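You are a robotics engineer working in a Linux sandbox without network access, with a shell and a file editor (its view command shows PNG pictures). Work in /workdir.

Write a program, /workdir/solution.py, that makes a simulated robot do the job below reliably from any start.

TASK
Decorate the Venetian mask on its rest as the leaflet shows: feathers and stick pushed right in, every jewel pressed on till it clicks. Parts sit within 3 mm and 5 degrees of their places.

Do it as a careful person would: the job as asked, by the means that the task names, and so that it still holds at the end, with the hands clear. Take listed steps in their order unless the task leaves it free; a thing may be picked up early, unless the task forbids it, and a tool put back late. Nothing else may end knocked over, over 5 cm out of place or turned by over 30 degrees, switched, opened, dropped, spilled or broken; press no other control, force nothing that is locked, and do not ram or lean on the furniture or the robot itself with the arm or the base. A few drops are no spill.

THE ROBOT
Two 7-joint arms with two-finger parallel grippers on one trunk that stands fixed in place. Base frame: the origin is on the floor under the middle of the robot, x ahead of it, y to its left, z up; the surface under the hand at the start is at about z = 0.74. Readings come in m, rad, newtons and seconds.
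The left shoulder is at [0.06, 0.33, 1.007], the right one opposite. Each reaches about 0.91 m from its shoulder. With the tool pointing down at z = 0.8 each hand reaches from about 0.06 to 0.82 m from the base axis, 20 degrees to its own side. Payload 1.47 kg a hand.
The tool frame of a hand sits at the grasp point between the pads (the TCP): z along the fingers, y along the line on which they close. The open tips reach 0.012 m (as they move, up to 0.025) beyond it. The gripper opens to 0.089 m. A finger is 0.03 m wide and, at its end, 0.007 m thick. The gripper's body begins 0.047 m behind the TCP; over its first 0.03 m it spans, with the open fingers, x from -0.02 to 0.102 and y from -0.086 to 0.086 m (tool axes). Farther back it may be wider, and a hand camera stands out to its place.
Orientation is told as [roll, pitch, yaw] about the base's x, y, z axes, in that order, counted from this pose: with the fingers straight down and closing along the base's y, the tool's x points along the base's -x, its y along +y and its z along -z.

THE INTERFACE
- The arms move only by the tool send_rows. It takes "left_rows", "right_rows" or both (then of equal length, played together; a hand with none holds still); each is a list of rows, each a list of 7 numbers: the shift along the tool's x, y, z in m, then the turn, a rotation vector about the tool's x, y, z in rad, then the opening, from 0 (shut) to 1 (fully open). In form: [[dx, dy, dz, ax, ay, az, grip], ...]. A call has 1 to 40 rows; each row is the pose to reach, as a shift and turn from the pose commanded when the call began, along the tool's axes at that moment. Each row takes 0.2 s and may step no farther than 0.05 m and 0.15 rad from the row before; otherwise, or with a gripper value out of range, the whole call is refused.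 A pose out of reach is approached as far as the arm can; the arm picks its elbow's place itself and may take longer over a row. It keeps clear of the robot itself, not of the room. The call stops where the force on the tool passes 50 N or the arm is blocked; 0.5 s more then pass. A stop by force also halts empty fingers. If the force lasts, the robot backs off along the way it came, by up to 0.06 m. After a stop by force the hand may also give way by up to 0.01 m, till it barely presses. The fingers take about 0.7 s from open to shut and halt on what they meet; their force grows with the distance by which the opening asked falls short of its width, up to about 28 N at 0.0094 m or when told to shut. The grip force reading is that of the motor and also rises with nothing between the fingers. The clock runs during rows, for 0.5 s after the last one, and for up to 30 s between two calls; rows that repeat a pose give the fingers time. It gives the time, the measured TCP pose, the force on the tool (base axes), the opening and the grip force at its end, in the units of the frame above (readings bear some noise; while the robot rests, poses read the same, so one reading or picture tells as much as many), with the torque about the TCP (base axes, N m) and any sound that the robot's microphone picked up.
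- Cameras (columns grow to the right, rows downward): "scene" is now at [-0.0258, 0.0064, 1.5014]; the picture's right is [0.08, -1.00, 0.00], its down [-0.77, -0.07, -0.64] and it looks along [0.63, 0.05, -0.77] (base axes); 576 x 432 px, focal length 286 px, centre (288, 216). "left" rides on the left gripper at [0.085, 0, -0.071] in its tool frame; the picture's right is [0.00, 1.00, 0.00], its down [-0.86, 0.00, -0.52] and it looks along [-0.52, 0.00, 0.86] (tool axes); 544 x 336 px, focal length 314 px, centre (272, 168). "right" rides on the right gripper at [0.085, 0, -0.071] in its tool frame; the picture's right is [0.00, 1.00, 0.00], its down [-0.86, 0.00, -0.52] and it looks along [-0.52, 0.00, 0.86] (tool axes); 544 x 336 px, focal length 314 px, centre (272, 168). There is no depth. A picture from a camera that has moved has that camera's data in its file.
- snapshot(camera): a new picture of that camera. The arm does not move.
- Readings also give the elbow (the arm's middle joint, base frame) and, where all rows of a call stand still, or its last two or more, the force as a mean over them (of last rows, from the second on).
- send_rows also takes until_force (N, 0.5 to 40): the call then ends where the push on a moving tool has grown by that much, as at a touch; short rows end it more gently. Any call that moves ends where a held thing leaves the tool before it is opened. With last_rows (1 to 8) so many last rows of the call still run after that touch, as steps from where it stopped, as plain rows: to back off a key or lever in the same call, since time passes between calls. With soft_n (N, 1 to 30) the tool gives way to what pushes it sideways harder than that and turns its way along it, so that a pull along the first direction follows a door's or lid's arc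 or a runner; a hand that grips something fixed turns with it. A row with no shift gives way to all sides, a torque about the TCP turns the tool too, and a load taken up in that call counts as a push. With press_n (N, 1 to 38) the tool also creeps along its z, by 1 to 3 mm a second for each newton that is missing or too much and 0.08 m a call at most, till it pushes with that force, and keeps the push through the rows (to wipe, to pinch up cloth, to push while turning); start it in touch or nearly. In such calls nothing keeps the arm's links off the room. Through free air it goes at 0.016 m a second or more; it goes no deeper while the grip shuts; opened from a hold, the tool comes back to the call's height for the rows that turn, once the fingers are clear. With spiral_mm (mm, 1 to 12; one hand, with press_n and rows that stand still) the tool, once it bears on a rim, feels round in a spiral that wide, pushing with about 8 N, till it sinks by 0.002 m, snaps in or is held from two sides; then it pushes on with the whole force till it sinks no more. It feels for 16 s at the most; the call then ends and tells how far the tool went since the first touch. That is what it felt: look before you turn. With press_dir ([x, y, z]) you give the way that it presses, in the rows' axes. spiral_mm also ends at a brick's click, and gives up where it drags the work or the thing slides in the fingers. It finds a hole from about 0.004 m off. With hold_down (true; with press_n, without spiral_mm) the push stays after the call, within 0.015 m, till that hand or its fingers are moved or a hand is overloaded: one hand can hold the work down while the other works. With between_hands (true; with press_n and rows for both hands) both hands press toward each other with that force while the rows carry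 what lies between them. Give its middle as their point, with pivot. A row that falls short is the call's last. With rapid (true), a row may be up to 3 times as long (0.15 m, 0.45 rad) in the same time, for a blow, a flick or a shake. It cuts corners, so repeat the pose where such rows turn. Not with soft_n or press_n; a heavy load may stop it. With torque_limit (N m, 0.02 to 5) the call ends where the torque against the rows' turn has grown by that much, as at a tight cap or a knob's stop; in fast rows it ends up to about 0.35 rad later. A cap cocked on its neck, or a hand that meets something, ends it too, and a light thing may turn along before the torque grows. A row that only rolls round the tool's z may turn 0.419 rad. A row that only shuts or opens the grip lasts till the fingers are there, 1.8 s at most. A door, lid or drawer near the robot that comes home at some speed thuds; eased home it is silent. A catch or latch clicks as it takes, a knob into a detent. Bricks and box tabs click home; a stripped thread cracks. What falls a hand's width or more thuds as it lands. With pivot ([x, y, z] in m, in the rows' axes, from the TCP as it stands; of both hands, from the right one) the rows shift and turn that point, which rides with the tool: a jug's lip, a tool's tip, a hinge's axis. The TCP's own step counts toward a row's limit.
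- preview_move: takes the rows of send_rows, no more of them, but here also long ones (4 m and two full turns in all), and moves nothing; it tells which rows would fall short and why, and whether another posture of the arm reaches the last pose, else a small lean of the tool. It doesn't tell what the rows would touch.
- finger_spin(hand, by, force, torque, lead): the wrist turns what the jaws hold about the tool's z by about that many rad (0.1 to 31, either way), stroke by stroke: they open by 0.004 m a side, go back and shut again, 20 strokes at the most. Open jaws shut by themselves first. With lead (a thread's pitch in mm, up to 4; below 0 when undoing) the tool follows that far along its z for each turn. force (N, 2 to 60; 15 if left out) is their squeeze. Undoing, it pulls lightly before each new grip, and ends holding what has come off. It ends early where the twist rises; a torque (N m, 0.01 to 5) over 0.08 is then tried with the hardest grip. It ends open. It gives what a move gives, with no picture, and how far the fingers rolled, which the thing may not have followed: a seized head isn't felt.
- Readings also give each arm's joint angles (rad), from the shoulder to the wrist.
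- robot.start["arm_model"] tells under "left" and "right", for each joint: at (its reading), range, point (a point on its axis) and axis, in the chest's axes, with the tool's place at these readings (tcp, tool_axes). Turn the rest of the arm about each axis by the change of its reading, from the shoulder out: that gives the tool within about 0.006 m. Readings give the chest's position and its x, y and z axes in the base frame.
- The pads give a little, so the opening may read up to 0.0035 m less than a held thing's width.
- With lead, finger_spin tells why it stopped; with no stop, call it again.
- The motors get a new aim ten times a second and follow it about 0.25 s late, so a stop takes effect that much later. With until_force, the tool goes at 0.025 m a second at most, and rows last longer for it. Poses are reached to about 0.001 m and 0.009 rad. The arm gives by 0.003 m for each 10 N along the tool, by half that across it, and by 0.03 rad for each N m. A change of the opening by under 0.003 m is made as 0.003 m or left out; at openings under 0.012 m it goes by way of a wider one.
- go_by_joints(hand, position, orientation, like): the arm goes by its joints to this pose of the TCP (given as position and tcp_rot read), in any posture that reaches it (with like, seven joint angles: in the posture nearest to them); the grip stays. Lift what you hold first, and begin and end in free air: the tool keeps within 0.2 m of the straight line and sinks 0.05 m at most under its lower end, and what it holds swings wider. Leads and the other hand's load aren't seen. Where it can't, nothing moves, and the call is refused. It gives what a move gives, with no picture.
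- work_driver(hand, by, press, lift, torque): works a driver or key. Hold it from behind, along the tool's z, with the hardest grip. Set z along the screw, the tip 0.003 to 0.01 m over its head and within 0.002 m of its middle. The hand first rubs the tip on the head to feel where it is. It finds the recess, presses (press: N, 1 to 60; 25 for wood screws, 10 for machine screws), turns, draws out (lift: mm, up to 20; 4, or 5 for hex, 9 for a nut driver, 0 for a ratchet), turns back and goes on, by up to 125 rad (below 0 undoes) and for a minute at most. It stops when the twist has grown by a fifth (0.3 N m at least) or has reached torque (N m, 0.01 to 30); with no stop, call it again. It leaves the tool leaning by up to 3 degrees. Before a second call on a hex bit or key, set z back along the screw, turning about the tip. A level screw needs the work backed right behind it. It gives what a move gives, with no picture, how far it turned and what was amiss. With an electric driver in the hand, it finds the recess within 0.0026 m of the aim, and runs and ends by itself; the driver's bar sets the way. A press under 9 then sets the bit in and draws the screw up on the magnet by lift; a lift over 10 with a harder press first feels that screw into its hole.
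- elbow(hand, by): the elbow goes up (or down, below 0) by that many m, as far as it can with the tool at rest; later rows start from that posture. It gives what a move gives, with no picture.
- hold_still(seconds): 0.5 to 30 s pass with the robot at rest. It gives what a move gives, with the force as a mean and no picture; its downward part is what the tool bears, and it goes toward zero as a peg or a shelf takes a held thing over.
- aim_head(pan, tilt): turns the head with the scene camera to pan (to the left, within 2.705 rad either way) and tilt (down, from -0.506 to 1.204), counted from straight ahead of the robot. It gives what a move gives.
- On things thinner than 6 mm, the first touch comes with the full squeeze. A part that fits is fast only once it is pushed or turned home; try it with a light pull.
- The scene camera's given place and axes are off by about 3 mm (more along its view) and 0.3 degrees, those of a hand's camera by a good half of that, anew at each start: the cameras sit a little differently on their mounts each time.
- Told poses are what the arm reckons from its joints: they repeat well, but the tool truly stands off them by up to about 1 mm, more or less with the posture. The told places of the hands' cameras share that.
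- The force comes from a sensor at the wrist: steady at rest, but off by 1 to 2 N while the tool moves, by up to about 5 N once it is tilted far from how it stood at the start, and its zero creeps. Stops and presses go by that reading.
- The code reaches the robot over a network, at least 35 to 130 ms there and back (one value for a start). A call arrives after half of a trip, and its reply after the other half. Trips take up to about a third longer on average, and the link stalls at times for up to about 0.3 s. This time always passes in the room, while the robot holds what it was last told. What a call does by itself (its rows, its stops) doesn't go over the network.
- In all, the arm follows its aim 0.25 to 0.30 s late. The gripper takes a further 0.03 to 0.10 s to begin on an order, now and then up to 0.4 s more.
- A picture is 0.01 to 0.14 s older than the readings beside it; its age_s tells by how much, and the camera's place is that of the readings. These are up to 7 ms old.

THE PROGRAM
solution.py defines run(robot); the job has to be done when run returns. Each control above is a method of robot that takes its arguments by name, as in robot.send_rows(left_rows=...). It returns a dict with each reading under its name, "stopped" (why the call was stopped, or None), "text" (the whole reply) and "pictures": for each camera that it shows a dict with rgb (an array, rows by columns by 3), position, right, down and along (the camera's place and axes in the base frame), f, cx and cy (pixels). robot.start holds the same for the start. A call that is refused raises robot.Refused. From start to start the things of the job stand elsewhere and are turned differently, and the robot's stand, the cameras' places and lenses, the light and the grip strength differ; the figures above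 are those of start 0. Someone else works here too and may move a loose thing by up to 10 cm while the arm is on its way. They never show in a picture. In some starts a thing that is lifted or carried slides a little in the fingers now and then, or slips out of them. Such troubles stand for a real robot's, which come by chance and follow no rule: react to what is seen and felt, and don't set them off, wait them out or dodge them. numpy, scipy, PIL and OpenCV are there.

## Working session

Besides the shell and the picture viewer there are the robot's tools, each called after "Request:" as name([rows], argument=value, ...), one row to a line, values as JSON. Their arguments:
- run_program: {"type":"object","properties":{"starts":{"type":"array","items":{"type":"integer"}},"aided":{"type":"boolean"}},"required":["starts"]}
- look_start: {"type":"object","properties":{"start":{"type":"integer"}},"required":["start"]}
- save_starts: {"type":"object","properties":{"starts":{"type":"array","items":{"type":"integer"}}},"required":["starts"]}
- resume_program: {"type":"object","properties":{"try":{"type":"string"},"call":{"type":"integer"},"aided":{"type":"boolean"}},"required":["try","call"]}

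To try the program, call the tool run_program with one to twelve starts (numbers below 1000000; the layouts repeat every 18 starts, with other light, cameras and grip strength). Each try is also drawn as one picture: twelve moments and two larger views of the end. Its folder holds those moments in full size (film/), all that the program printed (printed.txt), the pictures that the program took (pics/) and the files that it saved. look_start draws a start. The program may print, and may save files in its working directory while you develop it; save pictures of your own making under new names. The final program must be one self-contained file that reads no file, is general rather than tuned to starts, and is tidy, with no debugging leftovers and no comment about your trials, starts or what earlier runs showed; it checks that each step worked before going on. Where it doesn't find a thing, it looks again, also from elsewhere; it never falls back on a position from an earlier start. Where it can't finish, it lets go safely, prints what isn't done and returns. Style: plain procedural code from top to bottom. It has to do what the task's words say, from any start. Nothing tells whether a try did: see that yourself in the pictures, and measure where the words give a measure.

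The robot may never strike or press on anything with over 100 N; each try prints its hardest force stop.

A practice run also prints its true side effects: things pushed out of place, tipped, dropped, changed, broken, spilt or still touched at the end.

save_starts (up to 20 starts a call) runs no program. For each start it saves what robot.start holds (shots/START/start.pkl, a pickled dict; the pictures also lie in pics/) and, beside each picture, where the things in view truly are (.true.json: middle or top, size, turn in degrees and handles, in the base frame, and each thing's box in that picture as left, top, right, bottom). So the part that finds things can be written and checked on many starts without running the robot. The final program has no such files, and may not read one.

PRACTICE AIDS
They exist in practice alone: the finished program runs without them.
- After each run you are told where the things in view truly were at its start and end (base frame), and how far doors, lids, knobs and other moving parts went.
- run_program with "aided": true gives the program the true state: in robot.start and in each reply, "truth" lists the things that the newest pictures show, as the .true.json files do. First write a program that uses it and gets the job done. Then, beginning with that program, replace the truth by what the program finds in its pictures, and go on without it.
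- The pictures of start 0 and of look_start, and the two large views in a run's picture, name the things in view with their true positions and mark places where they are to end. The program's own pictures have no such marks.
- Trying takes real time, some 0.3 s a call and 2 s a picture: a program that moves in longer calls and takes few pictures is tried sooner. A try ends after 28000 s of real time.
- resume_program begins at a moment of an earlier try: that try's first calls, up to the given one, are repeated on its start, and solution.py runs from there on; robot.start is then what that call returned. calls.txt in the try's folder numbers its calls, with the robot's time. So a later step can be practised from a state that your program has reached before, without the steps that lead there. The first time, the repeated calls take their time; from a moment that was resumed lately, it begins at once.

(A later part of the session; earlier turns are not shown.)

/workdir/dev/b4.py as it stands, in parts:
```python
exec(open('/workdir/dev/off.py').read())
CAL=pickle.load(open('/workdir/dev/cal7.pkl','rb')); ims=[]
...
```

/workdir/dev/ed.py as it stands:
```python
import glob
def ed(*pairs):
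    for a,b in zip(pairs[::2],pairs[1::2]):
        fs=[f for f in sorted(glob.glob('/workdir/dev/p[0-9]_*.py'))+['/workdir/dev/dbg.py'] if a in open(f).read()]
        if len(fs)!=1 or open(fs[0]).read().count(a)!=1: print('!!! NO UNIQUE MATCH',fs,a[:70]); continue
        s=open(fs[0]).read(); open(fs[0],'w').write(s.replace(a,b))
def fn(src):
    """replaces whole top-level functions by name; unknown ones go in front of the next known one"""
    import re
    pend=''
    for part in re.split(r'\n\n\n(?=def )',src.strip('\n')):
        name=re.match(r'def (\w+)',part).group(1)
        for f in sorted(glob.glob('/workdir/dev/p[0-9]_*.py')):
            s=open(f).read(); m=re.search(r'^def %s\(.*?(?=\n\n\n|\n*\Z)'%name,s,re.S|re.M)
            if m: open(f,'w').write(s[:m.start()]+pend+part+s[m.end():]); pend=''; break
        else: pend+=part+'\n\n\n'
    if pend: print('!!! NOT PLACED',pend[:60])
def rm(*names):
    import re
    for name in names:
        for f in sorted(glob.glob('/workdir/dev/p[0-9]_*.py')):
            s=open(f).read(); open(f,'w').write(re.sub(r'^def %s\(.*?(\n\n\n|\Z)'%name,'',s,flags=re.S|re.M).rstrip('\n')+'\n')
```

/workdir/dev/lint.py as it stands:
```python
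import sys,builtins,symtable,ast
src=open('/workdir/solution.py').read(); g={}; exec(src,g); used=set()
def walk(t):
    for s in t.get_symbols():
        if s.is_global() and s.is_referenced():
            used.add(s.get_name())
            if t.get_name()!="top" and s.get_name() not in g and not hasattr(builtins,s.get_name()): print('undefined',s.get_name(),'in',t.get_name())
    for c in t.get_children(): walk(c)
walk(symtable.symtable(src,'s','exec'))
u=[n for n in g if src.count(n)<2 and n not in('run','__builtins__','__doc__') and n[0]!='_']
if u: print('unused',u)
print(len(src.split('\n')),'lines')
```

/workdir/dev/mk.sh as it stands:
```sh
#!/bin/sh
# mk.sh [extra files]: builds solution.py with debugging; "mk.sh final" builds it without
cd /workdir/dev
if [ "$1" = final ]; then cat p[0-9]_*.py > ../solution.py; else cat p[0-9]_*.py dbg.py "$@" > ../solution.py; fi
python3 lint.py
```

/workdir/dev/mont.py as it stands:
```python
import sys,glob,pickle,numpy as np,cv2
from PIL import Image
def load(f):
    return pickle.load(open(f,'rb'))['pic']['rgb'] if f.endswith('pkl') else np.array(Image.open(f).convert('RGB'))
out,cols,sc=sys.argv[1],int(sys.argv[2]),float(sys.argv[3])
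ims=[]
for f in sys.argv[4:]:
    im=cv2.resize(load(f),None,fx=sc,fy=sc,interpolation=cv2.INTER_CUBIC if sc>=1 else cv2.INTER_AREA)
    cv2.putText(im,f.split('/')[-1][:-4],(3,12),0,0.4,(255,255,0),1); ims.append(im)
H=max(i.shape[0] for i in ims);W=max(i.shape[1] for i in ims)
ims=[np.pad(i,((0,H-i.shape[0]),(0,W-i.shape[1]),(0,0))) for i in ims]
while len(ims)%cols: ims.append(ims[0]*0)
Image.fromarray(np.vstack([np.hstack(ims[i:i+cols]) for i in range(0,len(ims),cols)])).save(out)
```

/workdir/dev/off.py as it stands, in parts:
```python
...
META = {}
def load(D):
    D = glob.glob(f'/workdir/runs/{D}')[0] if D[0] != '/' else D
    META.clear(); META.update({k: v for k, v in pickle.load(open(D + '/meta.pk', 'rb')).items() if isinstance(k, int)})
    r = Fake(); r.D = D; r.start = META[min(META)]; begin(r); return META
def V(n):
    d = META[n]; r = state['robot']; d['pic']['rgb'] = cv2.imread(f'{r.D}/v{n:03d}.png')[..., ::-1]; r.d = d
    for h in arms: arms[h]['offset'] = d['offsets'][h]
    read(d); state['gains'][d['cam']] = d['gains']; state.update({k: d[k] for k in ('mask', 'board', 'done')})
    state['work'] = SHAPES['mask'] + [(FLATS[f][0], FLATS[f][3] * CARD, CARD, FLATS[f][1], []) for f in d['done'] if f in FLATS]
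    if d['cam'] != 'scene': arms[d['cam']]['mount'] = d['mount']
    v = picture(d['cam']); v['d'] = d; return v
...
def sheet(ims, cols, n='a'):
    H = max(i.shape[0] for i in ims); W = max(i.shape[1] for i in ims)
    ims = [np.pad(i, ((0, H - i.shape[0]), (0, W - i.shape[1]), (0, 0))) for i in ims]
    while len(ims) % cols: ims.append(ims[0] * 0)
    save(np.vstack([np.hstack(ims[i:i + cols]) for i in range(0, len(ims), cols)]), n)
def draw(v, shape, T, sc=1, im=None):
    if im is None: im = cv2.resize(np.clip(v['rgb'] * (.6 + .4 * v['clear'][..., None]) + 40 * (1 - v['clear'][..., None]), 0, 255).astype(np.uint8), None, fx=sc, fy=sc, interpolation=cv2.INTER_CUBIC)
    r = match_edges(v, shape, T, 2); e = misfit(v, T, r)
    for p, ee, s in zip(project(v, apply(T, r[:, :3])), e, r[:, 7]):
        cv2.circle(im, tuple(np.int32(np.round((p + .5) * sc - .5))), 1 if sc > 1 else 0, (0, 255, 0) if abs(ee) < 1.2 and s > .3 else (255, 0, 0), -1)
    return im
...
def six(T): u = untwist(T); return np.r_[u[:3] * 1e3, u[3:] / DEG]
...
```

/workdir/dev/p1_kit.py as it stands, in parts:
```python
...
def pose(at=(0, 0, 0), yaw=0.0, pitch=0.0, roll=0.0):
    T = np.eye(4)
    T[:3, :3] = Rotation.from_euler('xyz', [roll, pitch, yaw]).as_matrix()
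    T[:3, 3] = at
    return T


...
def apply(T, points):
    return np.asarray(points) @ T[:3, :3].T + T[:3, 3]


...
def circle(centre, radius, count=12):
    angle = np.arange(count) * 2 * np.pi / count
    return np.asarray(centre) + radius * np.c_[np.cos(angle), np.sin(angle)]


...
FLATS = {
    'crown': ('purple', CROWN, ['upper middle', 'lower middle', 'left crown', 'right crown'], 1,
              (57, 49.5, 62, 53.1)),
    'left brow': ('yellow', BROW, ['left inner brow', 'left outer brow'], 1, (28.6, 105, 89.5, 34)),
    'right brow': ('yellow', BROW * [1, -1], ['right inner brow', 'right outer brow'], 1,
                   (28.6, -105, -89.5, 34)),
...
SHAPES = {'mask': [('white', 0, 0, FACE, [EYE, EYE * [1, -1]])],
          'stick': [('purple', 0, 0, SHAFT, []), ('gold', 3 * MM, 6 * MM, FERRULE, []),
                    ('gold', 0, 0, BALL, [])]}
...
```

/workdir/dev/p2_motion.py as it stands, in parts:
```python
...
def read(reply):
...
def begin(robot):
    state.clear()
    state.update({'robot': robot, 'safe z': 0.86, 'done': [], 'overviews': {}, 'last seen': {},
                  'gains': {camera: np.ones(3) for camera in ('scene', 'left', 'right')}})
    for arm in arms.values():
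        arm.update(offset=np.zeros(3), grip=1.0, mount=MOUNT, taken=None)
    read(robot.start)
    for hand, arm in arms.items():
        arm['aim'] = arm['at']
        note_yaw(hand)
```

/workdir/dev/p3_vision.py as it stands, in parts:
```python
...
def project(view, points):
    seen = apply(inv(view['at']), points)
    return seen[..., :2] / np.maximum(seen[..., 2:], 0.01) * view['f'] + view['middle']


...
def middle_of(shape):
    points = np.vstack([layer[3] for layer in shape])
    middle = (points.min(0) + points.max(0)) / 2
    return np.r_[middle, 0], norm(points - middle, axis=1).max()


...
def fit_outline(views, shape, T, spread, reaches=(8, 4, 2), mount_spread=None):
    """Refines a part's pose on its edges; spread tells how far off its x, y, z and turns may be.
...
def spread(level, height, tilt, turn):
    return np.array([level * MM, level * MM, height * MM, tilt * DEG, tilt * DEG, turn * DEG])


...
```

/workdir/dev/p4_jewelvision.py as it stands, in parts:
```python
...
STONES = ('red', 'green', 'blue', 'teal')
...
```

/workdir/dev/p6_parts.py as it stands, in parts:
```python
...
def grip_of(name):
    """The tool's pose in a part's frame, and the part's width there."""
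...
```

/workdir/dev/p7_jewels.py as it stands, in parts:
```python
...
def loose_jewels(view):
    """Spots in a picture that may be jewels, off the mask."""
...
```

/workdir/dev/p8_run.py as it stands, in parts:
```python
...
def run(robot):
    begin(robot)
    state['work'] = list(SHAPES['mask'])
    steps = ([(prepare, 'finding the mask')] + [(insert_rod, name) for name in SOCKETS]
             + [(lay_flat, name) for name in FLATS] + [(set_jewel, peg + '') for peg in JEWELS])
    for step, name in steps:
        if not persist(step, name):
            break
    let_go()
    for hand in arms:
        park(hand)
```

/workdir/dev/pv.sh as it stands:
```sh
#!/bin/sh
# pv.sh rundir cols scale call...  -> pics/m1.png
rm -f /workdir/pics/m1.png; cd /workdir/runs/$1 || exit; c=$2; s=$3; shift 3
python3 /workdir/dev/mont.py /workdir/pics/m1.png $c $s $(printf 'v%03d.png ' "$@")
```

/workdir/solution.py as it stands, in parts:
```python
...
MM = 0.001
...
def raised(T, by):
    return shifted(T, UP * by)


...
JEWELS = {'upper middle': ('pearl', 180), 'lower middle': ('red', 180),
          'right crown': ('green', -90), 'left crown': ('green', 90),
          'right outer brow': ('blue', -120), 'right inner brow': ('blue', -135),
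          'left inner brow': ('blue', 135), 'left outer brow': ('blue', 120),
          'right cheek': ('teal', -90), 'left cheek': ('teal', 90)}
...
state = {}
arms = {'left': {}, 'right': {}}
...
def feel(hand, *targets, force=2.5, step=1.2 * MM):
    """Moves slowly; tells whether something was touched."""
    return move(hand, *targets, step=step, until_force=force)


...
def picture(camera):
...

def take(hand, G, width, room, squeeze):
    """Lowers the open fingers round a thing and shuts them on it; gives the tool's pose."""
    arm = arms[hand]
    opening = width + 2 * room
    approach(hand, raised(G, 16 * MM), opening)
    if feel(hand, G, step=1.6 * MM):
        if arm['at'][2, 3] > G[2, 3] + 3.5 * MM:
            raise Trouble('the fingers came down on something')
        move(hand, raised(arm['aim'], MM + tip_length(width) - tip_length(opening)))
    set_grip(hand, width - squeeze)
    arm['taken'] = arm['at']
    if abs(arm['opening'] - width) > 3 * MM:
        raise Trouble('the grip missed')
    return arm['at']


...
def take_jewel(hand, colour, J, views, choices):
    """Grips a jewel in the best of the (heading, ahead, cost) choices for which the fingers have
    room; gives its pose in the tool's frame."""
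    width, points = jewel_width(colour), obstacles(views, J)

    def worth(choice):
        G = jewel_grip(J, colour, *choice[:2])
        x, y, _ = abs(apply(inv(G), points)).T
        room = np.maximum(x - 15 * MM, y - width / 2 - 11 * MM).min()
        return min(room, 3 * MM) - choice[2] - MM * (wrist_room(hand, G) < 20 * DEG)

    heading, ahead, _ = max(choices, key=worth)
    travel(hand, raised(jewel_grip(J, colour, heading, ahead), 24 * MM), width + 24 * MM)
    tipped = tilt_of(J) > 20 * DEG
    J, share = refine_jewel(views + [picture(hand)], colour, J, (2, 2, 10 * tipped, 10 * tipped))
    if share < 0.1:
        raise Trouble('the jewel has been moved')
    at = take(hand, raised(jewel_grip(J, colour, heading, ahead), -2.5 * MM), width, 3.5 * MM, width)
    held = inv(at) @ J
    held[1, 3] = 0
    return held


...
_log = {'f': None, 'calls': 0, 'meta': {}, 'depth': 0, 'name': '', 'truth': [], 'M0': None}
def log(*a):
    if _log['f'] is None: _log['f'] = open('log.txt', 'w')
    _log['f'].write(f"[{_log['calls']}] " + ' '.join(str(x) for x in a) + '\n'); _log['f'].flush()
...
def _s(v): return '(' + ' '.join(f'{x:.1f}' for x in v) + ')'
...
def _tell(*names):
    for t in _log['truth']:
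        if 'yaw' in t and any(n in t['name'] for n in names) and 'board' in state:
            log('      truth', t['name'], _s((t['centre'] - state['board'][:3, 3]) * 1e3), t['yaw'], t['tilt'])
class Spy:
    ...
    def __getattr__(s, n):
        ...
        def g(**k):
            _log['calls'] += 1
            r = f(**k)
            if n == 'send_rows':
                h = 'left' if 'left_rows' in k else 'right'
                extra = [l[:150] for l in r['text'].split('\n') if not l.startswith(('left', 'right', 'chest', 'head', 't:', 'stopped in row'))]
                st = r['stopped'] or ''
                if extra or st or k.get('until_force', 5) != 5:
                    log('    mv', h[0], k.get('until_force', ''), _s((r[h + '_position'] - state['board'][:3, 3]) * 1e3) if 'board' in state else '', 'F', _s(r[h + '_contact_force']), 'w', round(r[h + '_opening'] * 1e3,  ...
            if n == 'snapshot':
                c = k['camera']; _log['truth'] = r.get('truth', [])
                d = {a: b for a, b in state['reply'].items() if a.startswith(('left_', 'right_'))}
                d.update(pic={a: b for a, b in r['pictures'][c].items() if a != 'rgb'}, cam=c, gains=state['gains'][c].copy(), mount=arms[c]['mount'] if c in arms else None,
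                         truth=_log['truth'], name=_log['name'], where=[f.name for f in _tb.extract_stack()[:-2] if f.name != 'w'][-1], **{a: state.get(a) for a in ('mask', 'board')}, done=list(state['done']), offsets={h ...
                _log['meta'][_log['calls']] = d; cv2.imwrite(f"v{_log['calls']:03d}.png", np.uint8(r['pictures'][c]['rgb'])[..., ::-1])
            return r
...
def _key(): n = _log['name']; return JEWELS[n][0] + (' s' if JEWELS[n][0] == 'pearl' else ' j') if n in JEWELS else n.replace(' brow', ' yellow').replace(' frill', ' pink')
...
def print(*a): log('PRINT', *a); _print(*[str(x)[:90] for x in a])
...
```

Request:
run_program(starts=[0], aided=true)

```text
start 0: the program ran to its end; ended at 624 s after 343 calls; force stops 0; side effects: none; picture: runs/019_start0/film.png
truly, at the start (base frame, m): lilac crown middle [0.563, 0.46, 0.761], turned -90.0 degrees; pink petal middle [0.566, 0.328, 0.761], turned -90.0 degrees; left yellow brow middle [0.444, 0.465, 0.761], turned -90.0 degrees; left pink frill middle [0.466, 0.335, 0.761], turned -90.0 degrees; right yellow brow middle [0.428, -0.205, 0.761], turned -90.0 degrees; right pink frill middle [0.426, -0.075, 0.761], turned -90.0 degrees; purple feather middle [0.606, -0.148, 0.765], turned -180.0 degrees; orange feather middle [0.552, -0.205, 0.765], turned -180.0 degrees; teal feather middle [0.498, -0.148, 0.765], turned -180.0 degrees; gold stick middle [0.333, -0.181, 0.765], turned -180.0 degrees; red jewel middle [0.363, 0.192, 0.758], turned -90.0 degrees; card mask middle [0.477, 0.13, 0.774], turned -90.0 degrees; mask work board middle [0.458, 0.13, 0.758], turned -90.0 degrees; mask leaflet middle [0.784, 0.237, 0.873], turned -93.0 degrees
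truly, at the end (base frame, m): lilac crown middle [0.52, 0.13, 0.779], turned -90.0 degrees; pink petal middle [0.504, 0.129, 0.783], turned -90.0 degrees; left yellow brow middle [0.481, 0.198, 0.779], turned -92.0 degrees; left pink frill middle [0.437, 0.23, 0.779], turned -90.0 degrees; right yellow brow middle [0.48, 0.062, 0.779], turned -90.0 degrees; right pink frill middle [0.435, 0.031, 0.779], turned -92.0 degrees; purple feather middle [0.58, 0.207, 0.763], turned -57.0 degrees; orange feather middle [0.603, 0.129, 0.763], turned -90.0 degrees; teal feather middle [0.578, 0.051, 0.763], turned -124.0 degrees; gold stick middle [0.372, -0.004, 0.762], turned 123.0 degrees; red jewel middle [0.363, 0.192, 0.758], turned -90.0 degrees; red tape gun middle [0.487, -0.636, 0.769], turned 10.0 degrees; brown carton left bottom flap middle [0.408, -0.81, 0.748], turned to 0.0 degrees (shut 90.0, open 0.0); brown carton front bottom flap middle [0.404, -0.845, 0.742], turned to 0.0 degrees (shut 90.0, open 0.0); brown carton left wall middle [0.493, -0.81, 0.748], turned to 2.0 degrees (shut 90.0, open 0.0); brown carton middle [0.493, -0.845, 0.742], turned -90.0 degrees
truly, parts that move: brown carton left bottom flap turns from 90 (shut) to 0 (open) degrees: 0 at the start, 0 to 0 on the way, 0 at the end; brown carton front bottom flap turns from 90 (shut) to 0 (open) degrees: 0 at the start, 0 to 0 on the way, 0 at the end; brown carton left wall turns from 90 (shut) to 0 (open) degrees: 2 at the start, 2 to 2 on the way, 2 at the end
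upper middle: the jewel did not click
upper middle: the grip missed
upper middle: the grip missed
upper middle: the grip missed
upper middle: the grip missed
```

```bash
cd /workdir/dev; L=../runs/019_start0/log.txt; sed '/STEP upper/,$d' $L | grep -E "STEP|CAL|mv . [236] |CHECK|SIGHT|take" | cut -c1-110; sed -n '/STEP upper/,$p' $L | head -22 | cut -c1-150
```

```text
[0] STEP finding the mask t 0.0 cpu 0
[20]   CAL left (477.4 130.0 778.8 0.0 0.0 -0.2) (0.8 -1.0 -0.0 0.2 -0.1 0.3)
[36]   CAL right (477.5 129.7 777.2 0.0 0.0 0.4) (0.3 -1.0 1.5 0.1 0.1 -0.3)
[36] STEP stick t 72.3 cpu 1
[46]   take right (-146.1 -283.8 6.2 0.0 0.3 -90.2) off (0.3 -0.0 -0.1) w 8.5 8.5 28.1
[50]   SIGHT stick (0.5 -0.1 -1.9 -0.0 -1.2 0.0)
[52]     mv r 3 (-80.7 -118.7 6.2) F (-0.2 0.0 -0.2) w 8.5 T
[56]   CHECK stick (0.9 0.1 0.0 -0.1 0.1 -0.0)
[56] STEP purple feather t 114.5 cpu 2
[65]   take right (127.3 -242.5 12.8 0.1 -15.0 -90.1) off (0.2 -0.1 0.1) w 8.0 8.1 28.1
[69]   SIGHT purple feather (-0.7 0.0 -1.9 0.0 -1.1 -0.0)
[71]     mv r 3 (70.2 57.5 13.7) F (0.6 0.2 -0.2) w 8.1 T
[75]   CHECK purple feather (1.7 -0.8 0.0 -0.3 -0.9 -0.8)
[75] STEP orange feather t 153.1 cpu 2
[82]   take right (72.8 -298.5 12.7 0.0 -14.8 -90.1) off (0.2 0.4 0.0) w 8.0 8.1 27.9
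[86]   SIGHT orange feather (-0.2 -0.0 -0.7 -0.0 -0.6 0.0)
[88]     mv r 3 (86.7 -0.6 13.6) F (-0.1 0.5 -0.3) w 8.1 T
[92]   CHECK orange feather (1.5 0.2 0.0 0.2 -1.0 0.3)
[92] STEP teal feather t 187.7 cpu 3
[99]   take right (19.7 -241.1 13.3 0.0 -14.9 -90.2) off (0.5 0.1 0.6) w 8.0 8.1 28.0
[103]   SIGHT teal feather (-0.6 0.0 -1.5 0.0 -0.9 -0.0)
[105]     mv r 3 (69.7 -57.2 14.4) F (0.2 0.3 -0.6) w 8.1 T
[109]   CHECK teal feather (1.8 -0.7 0.0 -0.0 -1.1 -0.7)
[109] STEP crown t 220.1 cpu 3
[119]   take left (103.4 378.8 2.0 -0.1 0.0 61.0) off (0.2 -0.1 0.3) w 53.1 54.8 16.4
[123]   SIGHT crown (0.0 -0.4 0.2 -0.0 0.1 0.4)
[125]     mv l 2 (56.9 50.5 24.0) F (0.2 -0.4 0.3) w 54.8 T
[129]   CHECK crown (-0.1 0.4 0.6 0.1 -0.3 -0.1)
[129] STEP left brow t 260.2 cpu 4
[136]   take left (-5.0 372.6 4.7 0.0 -0.7 89.1) off (0.1 -0.6 0.5) w 34.0 34.0 16.0
[140]   SIGHT left brow (-0.2 -0.5 0.6 0.1 -0.1 0.1)
[142]     mv l 2 (28.3 106.2 26.2) F (0.1 -0.1 0.1) w 34.0 T
[146]   CHECK left brow (0.0 0.5 -1.2 0.8 -0.5 -0.1)
[146] STEP right brow t 289.0 cpu 4
[154]   take right (-26.7 -372.1 5.3 -0.4 0.2 -89.6) off (0.0 0.4 0.1) w 34.0 34.0 15.8
[158]   SIGHT right brow (1.8 1.2 0.8 0.2 1.3 -0.8)
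[160]     mv r 2 (27.9 -105.4 24.7) F (0.5 0.3 0.3) w 34.0 T
[164]   CHECK right brow (-0.0 -0.8 -0.2 -0.5 0.0 0.4)
[164] STEP left frill t 322.3 cpu 5
[172]   take left (-19.8 201.8 4.4 0.0 -0.4 45.9) off (0.1 -0.2 0.3) w 36.3 37.4 16.4
[176]   SIGHT left frill (1.0 0.8 1.4 -0.4 0.1 0.9)
[178]     mv l 2 (-52.4 95.8 26.0) F (0.1 -0.1 0.3) w 37.4 T
[182]   CHECK left frill (-0.3 0.1 0.3 -0.0 0.2 1.8)
[182] STEP right frill t 355.0 cpu 5
[190]   take right (-63.4 -200.5 4.8 0.1 -0.2 -46.5) off (-0.2 0.6 0.3) w 36.3 36.6 16.4
[194]   SIGHT right frill (0.4 -0.3 0.0 0.0 0.1 -0.2)
[196]     mv r 2 (-52.8 -96.1 24.0) F (0.4 0.1 0.3) w 36.6 T
[200]   CHECK right frill (-0.3 0.6 0.1 -0.1 0.2 -1.4)
[200] STEP petal t 388.9 cpu 6
[208]   take left (91.1 196.6 3.5 -0.2 0.1 179.0) off (0.1 -0.5 -0.4) w 46.2 45.9 16.2
[212]   SIGHT petal (2.1 -0.2 1.2 -0.5 0.6 -0.0)
[214]     mv l 2 (26.5 0.0 35.5) F (0.0 -0.2 0.7) w 45.9 T
[216]   SIGHT petal (0.4 0.0 0.5 -0.2 -0.1 -0.0)
[218]     mv l 2 (24.2 -0.3 36.6) F (-0.2 -0.4 0.5) w 45.9 T
[220]   SIGHT petal (0.2 0.0 0.3 0.0 -0.0 -0.0)
[222]     mv l 2 (26.5 0.3 29.4) F (0.5 -0.4 0.4) w 45.9 T
[226]   CHECK petal (-0.8 -0.5 0.1 -0.0 0.3 -0.2)
[226] STEP upper middle t 430.5 cpu 6
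[230]   jewel blue 2 0.53 (-178.9 179.2 -20.4) moved (0.0 0.1 0.4) tilt 0 az 0 err (0.4 -0.3 -0.2) blue  T0
[234]   jewel pearl 2 0.33 (-174.4 284.1 -20.5) moved (-0.1 0.1 0.4) tilt 0 az 0 err (0.2 -0.4 -1.3) white T0
[237]   jewel pearl 3 0.30 (-174.3 284.1 -20.7) moved (0.1 -0.0 -0.2) tilt 0 az 0 err (0.3 -0.4 -1.5) white T0
[239]     mv l 2.5 (-182.7 283.6 -0.0) F (-0.3 -0.5 0.7) w 21.1 T
[241]   take left (-181.0 284.5 -0.5 0.0 0.1 179.6) off (0.3 0.3 2.0) w 14.0 14.1 28.2
[245]   jewel pearl 1 0.25 (45.5 -0.9 36.7) moved (-0.2 0.0 -0.0) tilt 0 az 0 err (0.0 -1.0 -1.1) white T0
[245]   fit work 1 0.83 (-0.6 0.1 -0.0 -0.0 -0.0 -0.5)
[247]     mv l 3 (39.9 0.1 39.5) F (0.0 -0.2 0.0) w 14.1 T
[248]     mv l 26 (40.4 -0.5 35.2) F (-0.6 0.4 2.1) w 14.1 T
[253]     mv l 40 (48.3 -0.7 48.5) F (-7.3 3.2 22.8) w 0.0 
[254] PRINT upper middle: the jewel did not click
[258]   jewel blue 2 0.50 (-179.0 179.1 -20.6) moved (-0.0 0.1 0.5) tilt 0 az 0 err (0.3 -0.5 -0.3) blue  T0
[262]   jewel pearl 2 0.00 (38.0 69.7 -20.7) moved (0.7 0.3 0.1) tilt 180 az 0 err (-9.0 69.6 -37.5) white T0
[266]   jewel pearl 2 0.00 (49.2 -39.8 -24.3) moved (0.0 -0.0 0.1) tilt 0 az 0 err (164.0 -101.7 -5.1) red j T0
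[270]   jewel pearl 2 0.18 (-145.5 -251.7 -26.0) moved (-0.2 -0.4 -2.2) tilt 180 az 0 err (-29.2 -315.1 -6.8) red j T0
[273]   jewel pearl 3 0.18 (-144.9 -252.7 -25.7) moved (0.7 -1.0 0.3) tilt 172 az 1 err (-28.6 -316.1 -6.5) red j T0
[275]     mv l 2.5 (-143.3 -253.4 0.7) F (-0.2 -0.1 0.3) w 20.7 T
[277] PRINT upper middle: the grip missed
[283]   jewel blue 2 0.50 (-179.2 179.7 -20.4) moved (-0.0 0.1 0.6) tilt 0 az 0 err (0.1 0.1 -0.2) blue  T0
[287]   jewel pearl 2 0.05 (-146.3 -352.8 -21.1) moved (0.1 -0.7 0.5) tilt 0 az 0 err (-29.3 -416.2 -1.9) red j T0
[293]   jewel pearl 2 0.16 (-144.5 -252.3 -19.1) moved (-1.0 0.9 -0.0) tilt 0 az 0 err (-28.2 -315.6 0.1) red j T0
```

```bash
cd /workdir/dev; cat > rs.py <<'E'
# rs.py rundir step [extra.py]: builds solution.py that resumes at the start of that step; prints the call
import sys,pickle,base64,os,glob
D=glob.glob('/workdir/runs/'+sys.argv[1])[0]; m=pickle.load(open(D+'/meta.pk','rb')); blob=m[sys.argv[2]]; n=pickle.loads(blob)[0]
while n in m: n-=1
open('/tmp/res.py','w').write(f'''
import base64 as _b64
_begin = begin
def begin(robot):
    _begin(robot); n, s, a = _pk.loads(_b64.b64decode({base64.b64encode(blob)!r})); _log['calls'] = {n}
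    state.update(s)
    for h in arms: arms[h].update(a[h])
''')
os.system('/workdir/dev/mk.sh /tmp/res.py '+' '.join(sys.argv[3:])); print('resume',os.path.basename(D),n)
E
python3 - <<'E'
from ed import *
ed("_s((r[h + '_position'] - state['board'][:3, 3]) * 1e3)","_s((r[h + '_position'] + arms[h]['offset'] - state['board'][:3, 3]) * 1e3)",
"def take(hand, G, width, room, squeeze):","def take(hand, G, width, room, squeeze, lift=MM):",
"raised(arm['aim'], MM + tip_length","raised(arm['aim'], lift + tip_length",
"width, 3.5 * MM, width)","width, 3.5 * MM, width, (1 if tipped else 2) * MM)",
"            if n == 'snapshot':\n","            if n == 'snapshot':\n                if 'heard' in r['text']: log('HEARD in snapshot', r['text'])\n")
E
cat > x1.py <<'E'
for _k in list(JEWELS)[6:]: del JEWELS[_k]
def press(hand, force):
    arm = arms[hand]; z0 = arm['at'][2, 3]; deep = False
    for F in (10, 15, 20, 25, 30, 36):
        feel(hand, raised(arm['aim'], -20 * MM), force=F, step=MM)
        heard = state['reply'].get('heard')
        if heard or arm['at'][2, 3] < z0 - 1.2 * MM:
            fast = feel(hand, raised(arm['aim'], 4 * MM), force=2, step=.4 * MM)
            log('PULL', F, heard, fast)
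            if fast: break
    picture(hand); _tell(_key())
    return True
E
python3 rs.py 019_start0 'upper middle' x1.py
```

```text
unused ['PLINTH']
1330 lines
resume 019_start0 225
```

Request:
resume_program(try="019_start0", call=225, aided=true)

```text
start 0: the program ran to its end; ended at 626 s after 108 calls; force stops 0; side effects: none; picture: runs/020_start0/film.png
truly, at the start (base frame, m): lilac crown middle [0.563, 0.46, 0.761], turned -90.0 degrees; pink petal middle [0.566, 0.328, 0.761], turned -90.0 degrees; left yellow brow middle [0.444, 0.465, 0.761], turned -90.0 degrees; left pink frill middle [0.466, 0.335, 0.761], turned -90.0 degrees; right yellow brow middle [0.428, -0.205, 0.761], turned -90.0 degrees; right pink frill middle [0.426, -0.075, 0.761], turned -90.0 degrees; purple feather middle [0.606, -0.148, 0.765], turned -180.0 degrees; orange feather middle [0.552, -0.205, 0.765], turned -180.0 degrees; teal feather middle [0.498, -0.148, 0.765], turned -180.0 degrees; gold stick middle [0.333, -0.181, 0.765], turned -180.0 degrees; red jewel middle [0.363, 0.192, 0.758], turned -90.0 degrees; card mask middle [0.477, 0.13, 0.774], turned -90.0 degrees; mask work board middle [0.458, 0.13, 0.758], turned -90.0 degrees; mask leaflet middle [0.784, 0.237, 0.873], turned -93.0 degrees
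truly, at the end (base frame, m): lilac crown middle [0.519, 0.131, 0.779], turned -90.0 degrees; pink petal middle [0.503, 0.13, 0.783], turned -90.0 degrees; left yellow brow middle [0.48, 0.198, 0.779], turned -90.0 degrees; left pink frill middle [0.434, 0.23, 0.779], turned -88.0 degrees; right yellow brow middle [0.48, 0.062, 0.779], turned -90.0 degrees; right pink frill middle [0.435, 0.03, 0.779], turned -91.0 degrees; purple feather middle [0.578, 0.208, 0.763], turned -57.0 degrees; orange feather middle [0.601, 0.13, 0.763], turned -90.0 degrees; teal feather middle [0.577, 0.052, 0.763], turned -124.0 degrees; gold stick middle [0.372, -0.004, 0.762], turned 123.0 degrees; red jewel middle [0.363, 0.192, 0.758], turned -90.0 degrees; red tape gun middle [0.487, -0.636, 0.769], turned 10.0 degrees; brown carton left bottom flap middle [0.408, -0.81, 0.748], turned to 0.0 degrees (shut 90.0, open 0.0); brown carton front bottom flap middle [0.404, -0.845, 0.742], turned to 0.0 degrees (shut 90.0, open 0.0); brown carton left wall middle [0.493, -0.81, 0.748], turned to 2.0 degrees (shut 90.0, open 0.0); brown carton middle [0.493, -0.845, 0.742], turned -90.0 degrees
truly, parts that move: brown carton left bottom flap turns from 90 (shut) to 0 (open) degrees: 0 at the start, 0 to 0 on the way, 0 at the end; brown carton front bottom flap turns from 90 (shut) to 0 (open) degrees: 0 at the start, 0 to 0 on the way, 0 at the end; brown carton left wall turns from 90 (shut) to 0 (open) degrees: 2 at the start, 2 to 2 on the way, 2 at the end
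upper middle: the mask is not where it was
upper middle: the grip missed
upper middle: the grip missed
upper middle: the grip missed
upper middle: the jewel has been moved
```

```bash
cd /workdir/dev; L=$(ls -d ../runs/020*)/log.txt;  sed -n '/STEP upper/,$p' $L | grep -E "STEP|mv . [0-9]* |PULL|take|jewel [a-z]* 1|PRINT" | cut -c1-120
```

```text
[225] STEP upper middle t 430.5 cpu 1
[238]   take left (-181.9 284.4 0.8 -0.1 0.0 179.5) off (-0.6 0.2 3.3) w 14.0 14.1 27.8
[242]   jewel pearl 1 0.27 (46.6 -0.1 36.0) moved (-0.0 0.0 -0.0) tilt 0 az 0 err (0.2 -1.1 -0.7) white T0
[242] PRINT upper middle: the mask is not where it was
[274] PRINT upper middle: the grip missed
[287] PRINT upper middle: the grip missed
[317] PRINT upper middle: the grip missed
[330] PRINT upper middle: the jewel has been moved
```

```bash
cd /workdir/dev; python3 - <<'E'
from ed import *
ed("    state['work'] = list(SHAPES['mask'])\n","",
"'overviews': {}, 'last seen': {},\n","'overviews': {}, 'last seen': {},\n                  'work': list(SHAPES['mask']),\n")
E
cat >> x1.py <<'E'
def _persist(step, name):
    try: step(name); return True
    except Trouble as e: print(name, e); return False
E
python3 rs.py 019_start0 'upper middle' x1.py; (timeout 120 sh -c 'sleep 60; top -b -n1 | head -12 > /tmp/top.txt' >/dev/null 2>&1 &)
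```

```text
unused ['PLINTH']
1333 lines
resume 019_start0 225
```

Request:
resume_program(try="019_start0", call=225, aided=true)

```text
start 0: the program crashed; ended at 578 s after 81 calls; force stops 0; side effects: none; picture: runs/021_start0/film.png
truly, at the start (base frame, m): lilac crown middle [0.563, 0.46, 0.761], turned -90.0 degrees; pink petal middle [0.566, 0.328, 0.761], turned -90.0 degrees; left yellow brow middle [0.444, 0.465, 0.761], turned -90.0 degrees; left pink frill middle [0.466, 0.335, 0.761], turned -90.0 degrees; right yellow brow middle [0.428, -0.205, 0.761], turned -90.0 degrees; right pink frill middle [0.426, -0.075, 0.761], turned -90.0 degrees; purple feather middle [0.606, -0.148, 0.765], turned -180.0 degrees; orange feather middle [0.552, -0.205, 0.765], turned -180.0 degrees; teal feather middle [0.498, -0.148, 0.765], turned -180.0 degrees; gold stick middle [0.333, -0.181, 0.765], turned -180.0 degrees; red jewel middle [0.363, 0.192, 0.758], turned -90.0 degrees; card mask middle [0.477, 0.13, 0.774], turned -90.0 degrees; mask work board middle [0.458, 0.13, 0.758], turned -90.0 degrees; mask leaflet middle [0.784, 0.237, 0.873], turned -93.0 degrees
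truly, at the end (base frame, m): lilac crown middle [0.52, 0.131, 0.779], turned -90.0 degrees; pink petal middle [0.505, 0.13, 0.783], turned -90.0 degrees; left yellow brow middle [0.481, 0.198, 0.779], turned -90.0 degrees; left pink frill middle [0.436, 0.23, 0.779], turned -88.0 degrees; right yellow brow middle [0.481, 0.062, 0.779], turned -90.0 degrees; right pink frill middle [0.436, 0.03, 0.779], turned -91.0 degrees; purple feather middle [0.58, 0.207, 0.763], turned -57.0 degrees; orange feather middle [0.603, 0.13, 0.763], turned -90.0 degrees; teal feather middle [0.579, 0.052, 0.763], turned -124.0 degrees; gold stick middle [0.371, -0.005, 0.762], turned 122.0 degrees; red jewel middle [0.497, 0.13, 0.793], turned -90.0 degrees; white pearl stud middle [0.524, 0.13, 0.794], turned 92.0 degrees; green jewel middle [0.515, 0.092, 0.788], turned 0.0 degrees; card mask middle [0.478, 0.13, 0.774], turned -90.0 degrees; mask work board middle [0.458, 0.13, 0.758], turned -90.0 degrees; red tape gun middle [0.487, -0.636, 0.769], turned 10.0 degrees
truly, parts that move: brown carton left bottom flap turns from 90 (shut) to 0 (open) degrees: 0 at the start, 0 to 0 on the way, 0 at the end; brown carton front bottom flap turns from 90 (shut) to 0 (open) degrees: 0 at the start, 0 to 0 on the way, 0 at the end; brown carton left wall turns from 90 (shut) to 0 (open) degrees: 2 at the start, 2 to 2 on the way, 2 at the end
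right crown the left arm fell short
Traceback (most recent call last):
  File "solution.py", line 1306, in run
    _run(Spy(robot))
    ~~~~^^^^^^^^^^^^
  File "solution.py", line 1239, in run
    let_go()
    ~~~~~~^^
  File "solution.py", line 837, in let_go
    move(hand, above(arm['aim']), step=8 * MM)
    ~~~~^^^^^^^^^^^^^^^^^^^^^^^^^^^^^^^^^^^^^^
  File "solution.py", line 267, in move
    raise Trouble(f'the {hand} arm fell short')
<run_path>.Trouble: the left arm fell short
```

```bash
cd /workdir/dev; cat /tmp/top.txt | cut -c1-90 | tail -6; L=$(ls -d ../runs/021*)/log.txt;  sed -n '/STEP upper/,$p' $L | grep -E "STEP|mv . [0-9]* |PULL|take|jewel [a-z]* 1|PRINT" | cut -c1-120
```

```text
  PID USER      PR  NI    VIRT    RES    SHR S  %CPU  %MEM     TIME+ COMMAND
    1 root      10 -10   66492  14132   9900 S   0.0   0.3   0:47.94 process_a+
    2 root      20   0       0      0      0 S   0.0   0.0   0:00.00 kthreadd
    3 root      20   0       0      0      0 S   0.0   0.0   0:00.00 pool_work+
    4 root       0 -20       0      0      0 I   0.0   0.0   0:00.00 kworker/R+
    5 root       0 -20       0      0      0 I   0.0   0.0   0:00.00 kworker/R+
[225] STEP upper middle t 430.5 cpu 0
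[238]   take left (-180.8 284.4 0.7 -0.2 -0.1 179.5) off (0.5 0.1 3.2) w 14.0 14.1 27.5
[242]   jewel pearl 1 0.24 (46.0 -0.7 35.8) moved (0.2 0.0 -0.0) tilt 0 az 0 err (0.5 -0.7 0.0) white T1
[244]     mv l 3 (39.5 -0.1 37.6) F (0.0 -0.2 0.5) w 14.1 T
[245]     mv l 10 (40.2 -0.5 37.4) F (-0.2 -0.1 0.6) w 14.1 T
[246]     mv l 15 (40.2 -0.7 37.4) F (-0.4 0.1 1.3) w 14.1 T
[247]     mv l 20 (40.2 -0.3 37.2) F (-0.5 -0.1 1.4) w 14.1 T
[248]     mv l 25 (41.1 -0.6 33.9) F (-0.5 0.1 2.0) w 14.1 T
[249]     mv l 2 (40.2 0.0 34.0) F (1.2 -0.5 0.1) w 14.1 T
[249] PULL 25 None True
[252] STEP lower middle t 475.5 cpu 1
[263]   take left (-120.7 62.8 0.9 -0.1 0.0 179.6) off (0.1 0.2 3.4) w 19.0 18.9 28.3
[267]   jewel red 1 0.55 (18.2 -0.5 35.3) moved (-0.3 -0.0 -0.0) tilt 0 az 0 err (-0.3 -0.7 -0.5) red j T0
[269]     mv l 3 (11.6 -0.5 37.1) F (-0.1 -0.3 0.3) w 18.9 T
[270]     mv l 10 (12.1 -0.9 37.1) F (-0.5 -0.1 0.9) w 18.9 T
[271]     mv l 15 (11.7 -1.0 37.1) F (-0.3 -0.3 1.2) w 18.9 T
[272]     mv l 20 (11.8 -0.8 36.9) F (-0.3 -0.1 1.4) w 18.9 T
[273]     mv l 25 (12.0 -0.4 33.2) F (1.9 -0.2 0.4) w 18.9 T heard: snap
[274]     mv l 2 (12.1 -0.4 33.2) F (0.6 -0.1 0.2) w 18.9 T
[274] PULL 25 snap True
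[277] STEP right crown t 516.3 cpu 3
[288]   take left (-120.5 107.9 0.7 0.0 -0.1 179.6) off (0.1 0.2 3.2) w 14.0 14.1 27.9
[292]   jewel green 1 0.57 (36.0 -38.8 31.5) moved (0.2 -0.4 0.0) tilt 0 az 0 err (0.8 -1.8 0.7) green T0
[294]     mv l 3 (36.2 -45.8 33.1) F (-0.1 -0.1 0.2) w 14.1 T
[295]     mv l 10 (36.3 -45.9 33.1) F (-0.2 0.2 0.9) w 14.1 T
[296]     mv l 15 (37.1 -46.1 33.3) F (-0.4 0.1 1.2) w 14.1 T
[297]     mv l 20 (37.1 -45.9 33.3) F (-0.4 0.0 1.3) w 14.1 T
[298]     mv l 25 (37.1 -46.2 29.5) F (-1.0 0.5 1.2) w 14.1 T heard: snap
[299]     mv l 2 (36.1 -45.3 32.4) F (-0.2 -0.2 -1.1) w 14.1 
[299] PULL 25 snap False
[300]     mv l 30 (37.5 -46.1 29.6) F (-1.1 0.3 1.0) w 14.1 T
[301]     mv l 2 (36.5 -45.9 32.4) F (0.0 -0.1 -1.2) w 14.1 
[301] PULL 30 None False
[302]     mv l 36 (37.3 -46.3 29.4) F (-11.8 5.8 29.7) w 14.1 
[303]     mv l 2 (37.4 -46.4 29.4) F (-8.5 3.9 22.0) w 14.1 
[303] PULL 36 None False
[305] PRINT right crown the left arm fell short
```

```bash
cd /workdir/dev
./pv.sh 021_start0 3 0.9 227 231 234 242 267 292; sed -n 2,12p ../runs/021_start0/log.txt | cut -c1-130; cat > c1.py <<'E'
exec(open('/workdir/dev/off.py').read())
load('019*'); o=[n for n,d in META.items() if d['where']=='overviews']; print(o); ims=[]
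for n in o[2:5]:
    v=V(n); im=np.uint8(np.clip(v['rgb'],0,255))
    for p,a in loose_jewels(v):
        u=tuple(np.int32(project(v,p))); cv2.circle(im,u,12,(255,0,255),1); c=max(STONES+('pearl',),key=a.get); cv2.putText(im,f"{c[0]}{a[c]*100:.0f} {a['gold']*100:.0f}",(u[0]-14,u[1]+22),0,.35,(255,255,0))
    ims.append(im)
for n in (260,268,270): ims.append(V(n)['rgb'])
sheet(ims,3)
E
python3 c1.py
```

```text
[225] STEP stick t 430.5 cpu 0
[225] STEP purple feather t 430.5 cpu 0
[225] STEP orange feather t 430.5 cpu 0
[225] STEP teal feather t 430.5 cpu 0
[225] STEP crown t 430.5 cpu 0
[225] STEP left brow t 430.5 cpu 0
[225] STEP right brow t 430.5 cpu 0
[225] STEP left frill t 430.5 cpu 0
[225] STEP right frill t 430.5 cpu 0
[225] STEP petal t 430.5 cpu 0
[225] STEP upper middle t 430.5 cpu 0
[39, 58, 112, 289, 311, 329]
```

View /workdir/pics/a.png

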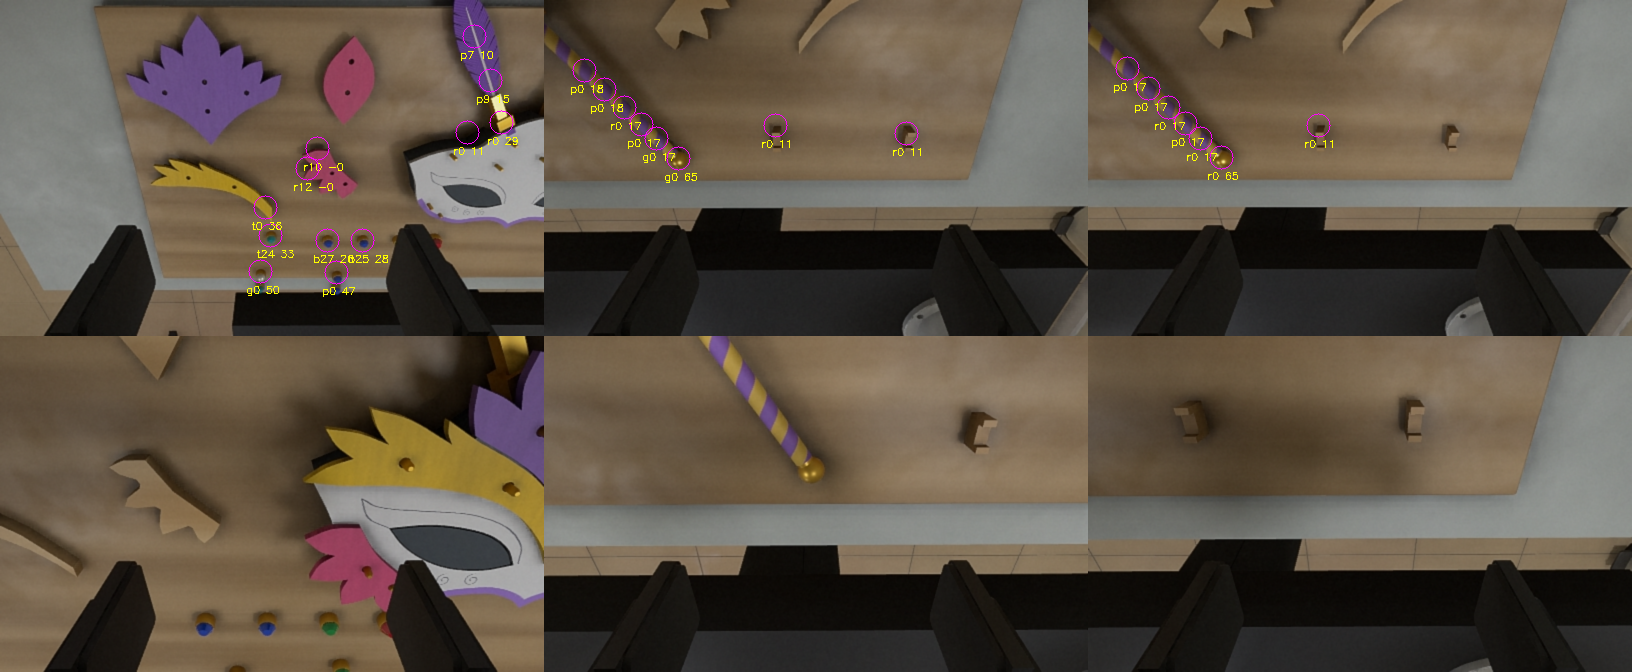

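View /workdir/pics/m1.png

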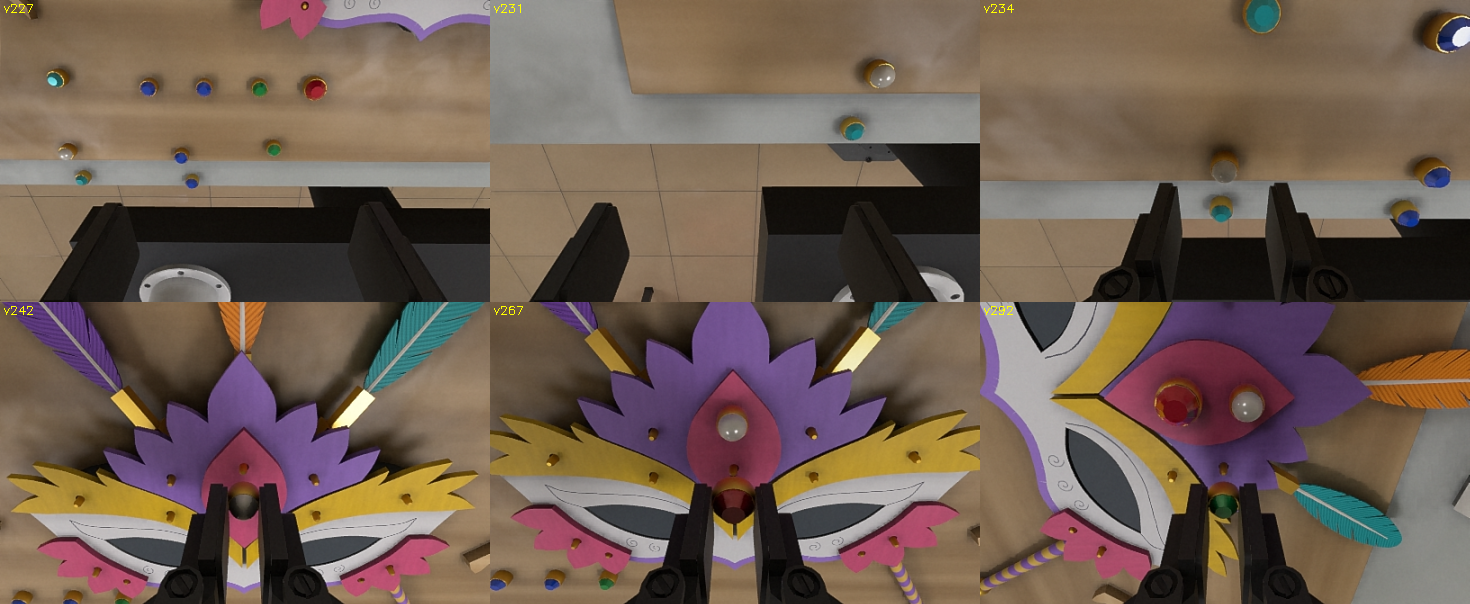

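```bash
cd /workdir/dev; cat > c1.py <<'E'
exec(open('/workdir/dev/off.py').read())
load('019*'); ims=[]
for n,d in META.items():
    if d['where']=='sight' and d['name'] in FLATS and n<214:
        v=V(n); name=d['name']; sh=SHAPES[name]; T0=v['tool']@inv(grip_of(name)[0]); mm=pose(middle_of(sh)[0])
        for sp in (spread(2,1,1.5,3),spread(2,.1,.1,3)):
            T,q=fit_outline([v],sh,T0,sp,(12,6,3,2)); print(name,six(inv(T0@mm)@T@mm),round(q,2))
        v['rgb']*=1.4; im=draw(v,sh,T,2)
        ims.append(cv2.getRectSubPix(im,(520,560 if len(ims)<3 else 400),tuple(map(float,project(v,apply(T,middle_of(sh)[0]))*2))))
sheet(ims,3)
E
python3 c1.py
```

```text
crown [-0.04 -0.   -0.27  0.13 -0.03  0.63] 0.9
crown [-0.07 -0.07 -0.07  0.01  0.    0.65] 0.88
left brow [-0.01  0.18  0.36  0.01 -0.01 -0.13] 0.95
left brow [-0.02  0.36  0.02  0.02 -0.01 -0.11] 0.93
right brow [ 0.9   0.74  0.4   0.05  1.24 -0.75] 0.83
right brow [ 0.81  0.78  0.    0.01  0.01 -0.65] 0.84
left frill [-0.64  0.05  0.6  -0.51  0.19  0.84] 0.79
left frill [-0.22  0.48  0.01 -0.01  0.    0.9 ] 0.78
right frill [ 0.16 -0.38 -0.1   0.15  0.22 -0.31] 0.67
right frill [ 0.04 -0.33 -0.01  0.02  0.02 -0.35] 0.67
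petal [ 1.86 -0.08  1.08 -0.35  0.6   0.32] 0.63
petal [ 0.96 -0.1   0.07 -0.    0.07  0.34] 0.68
```

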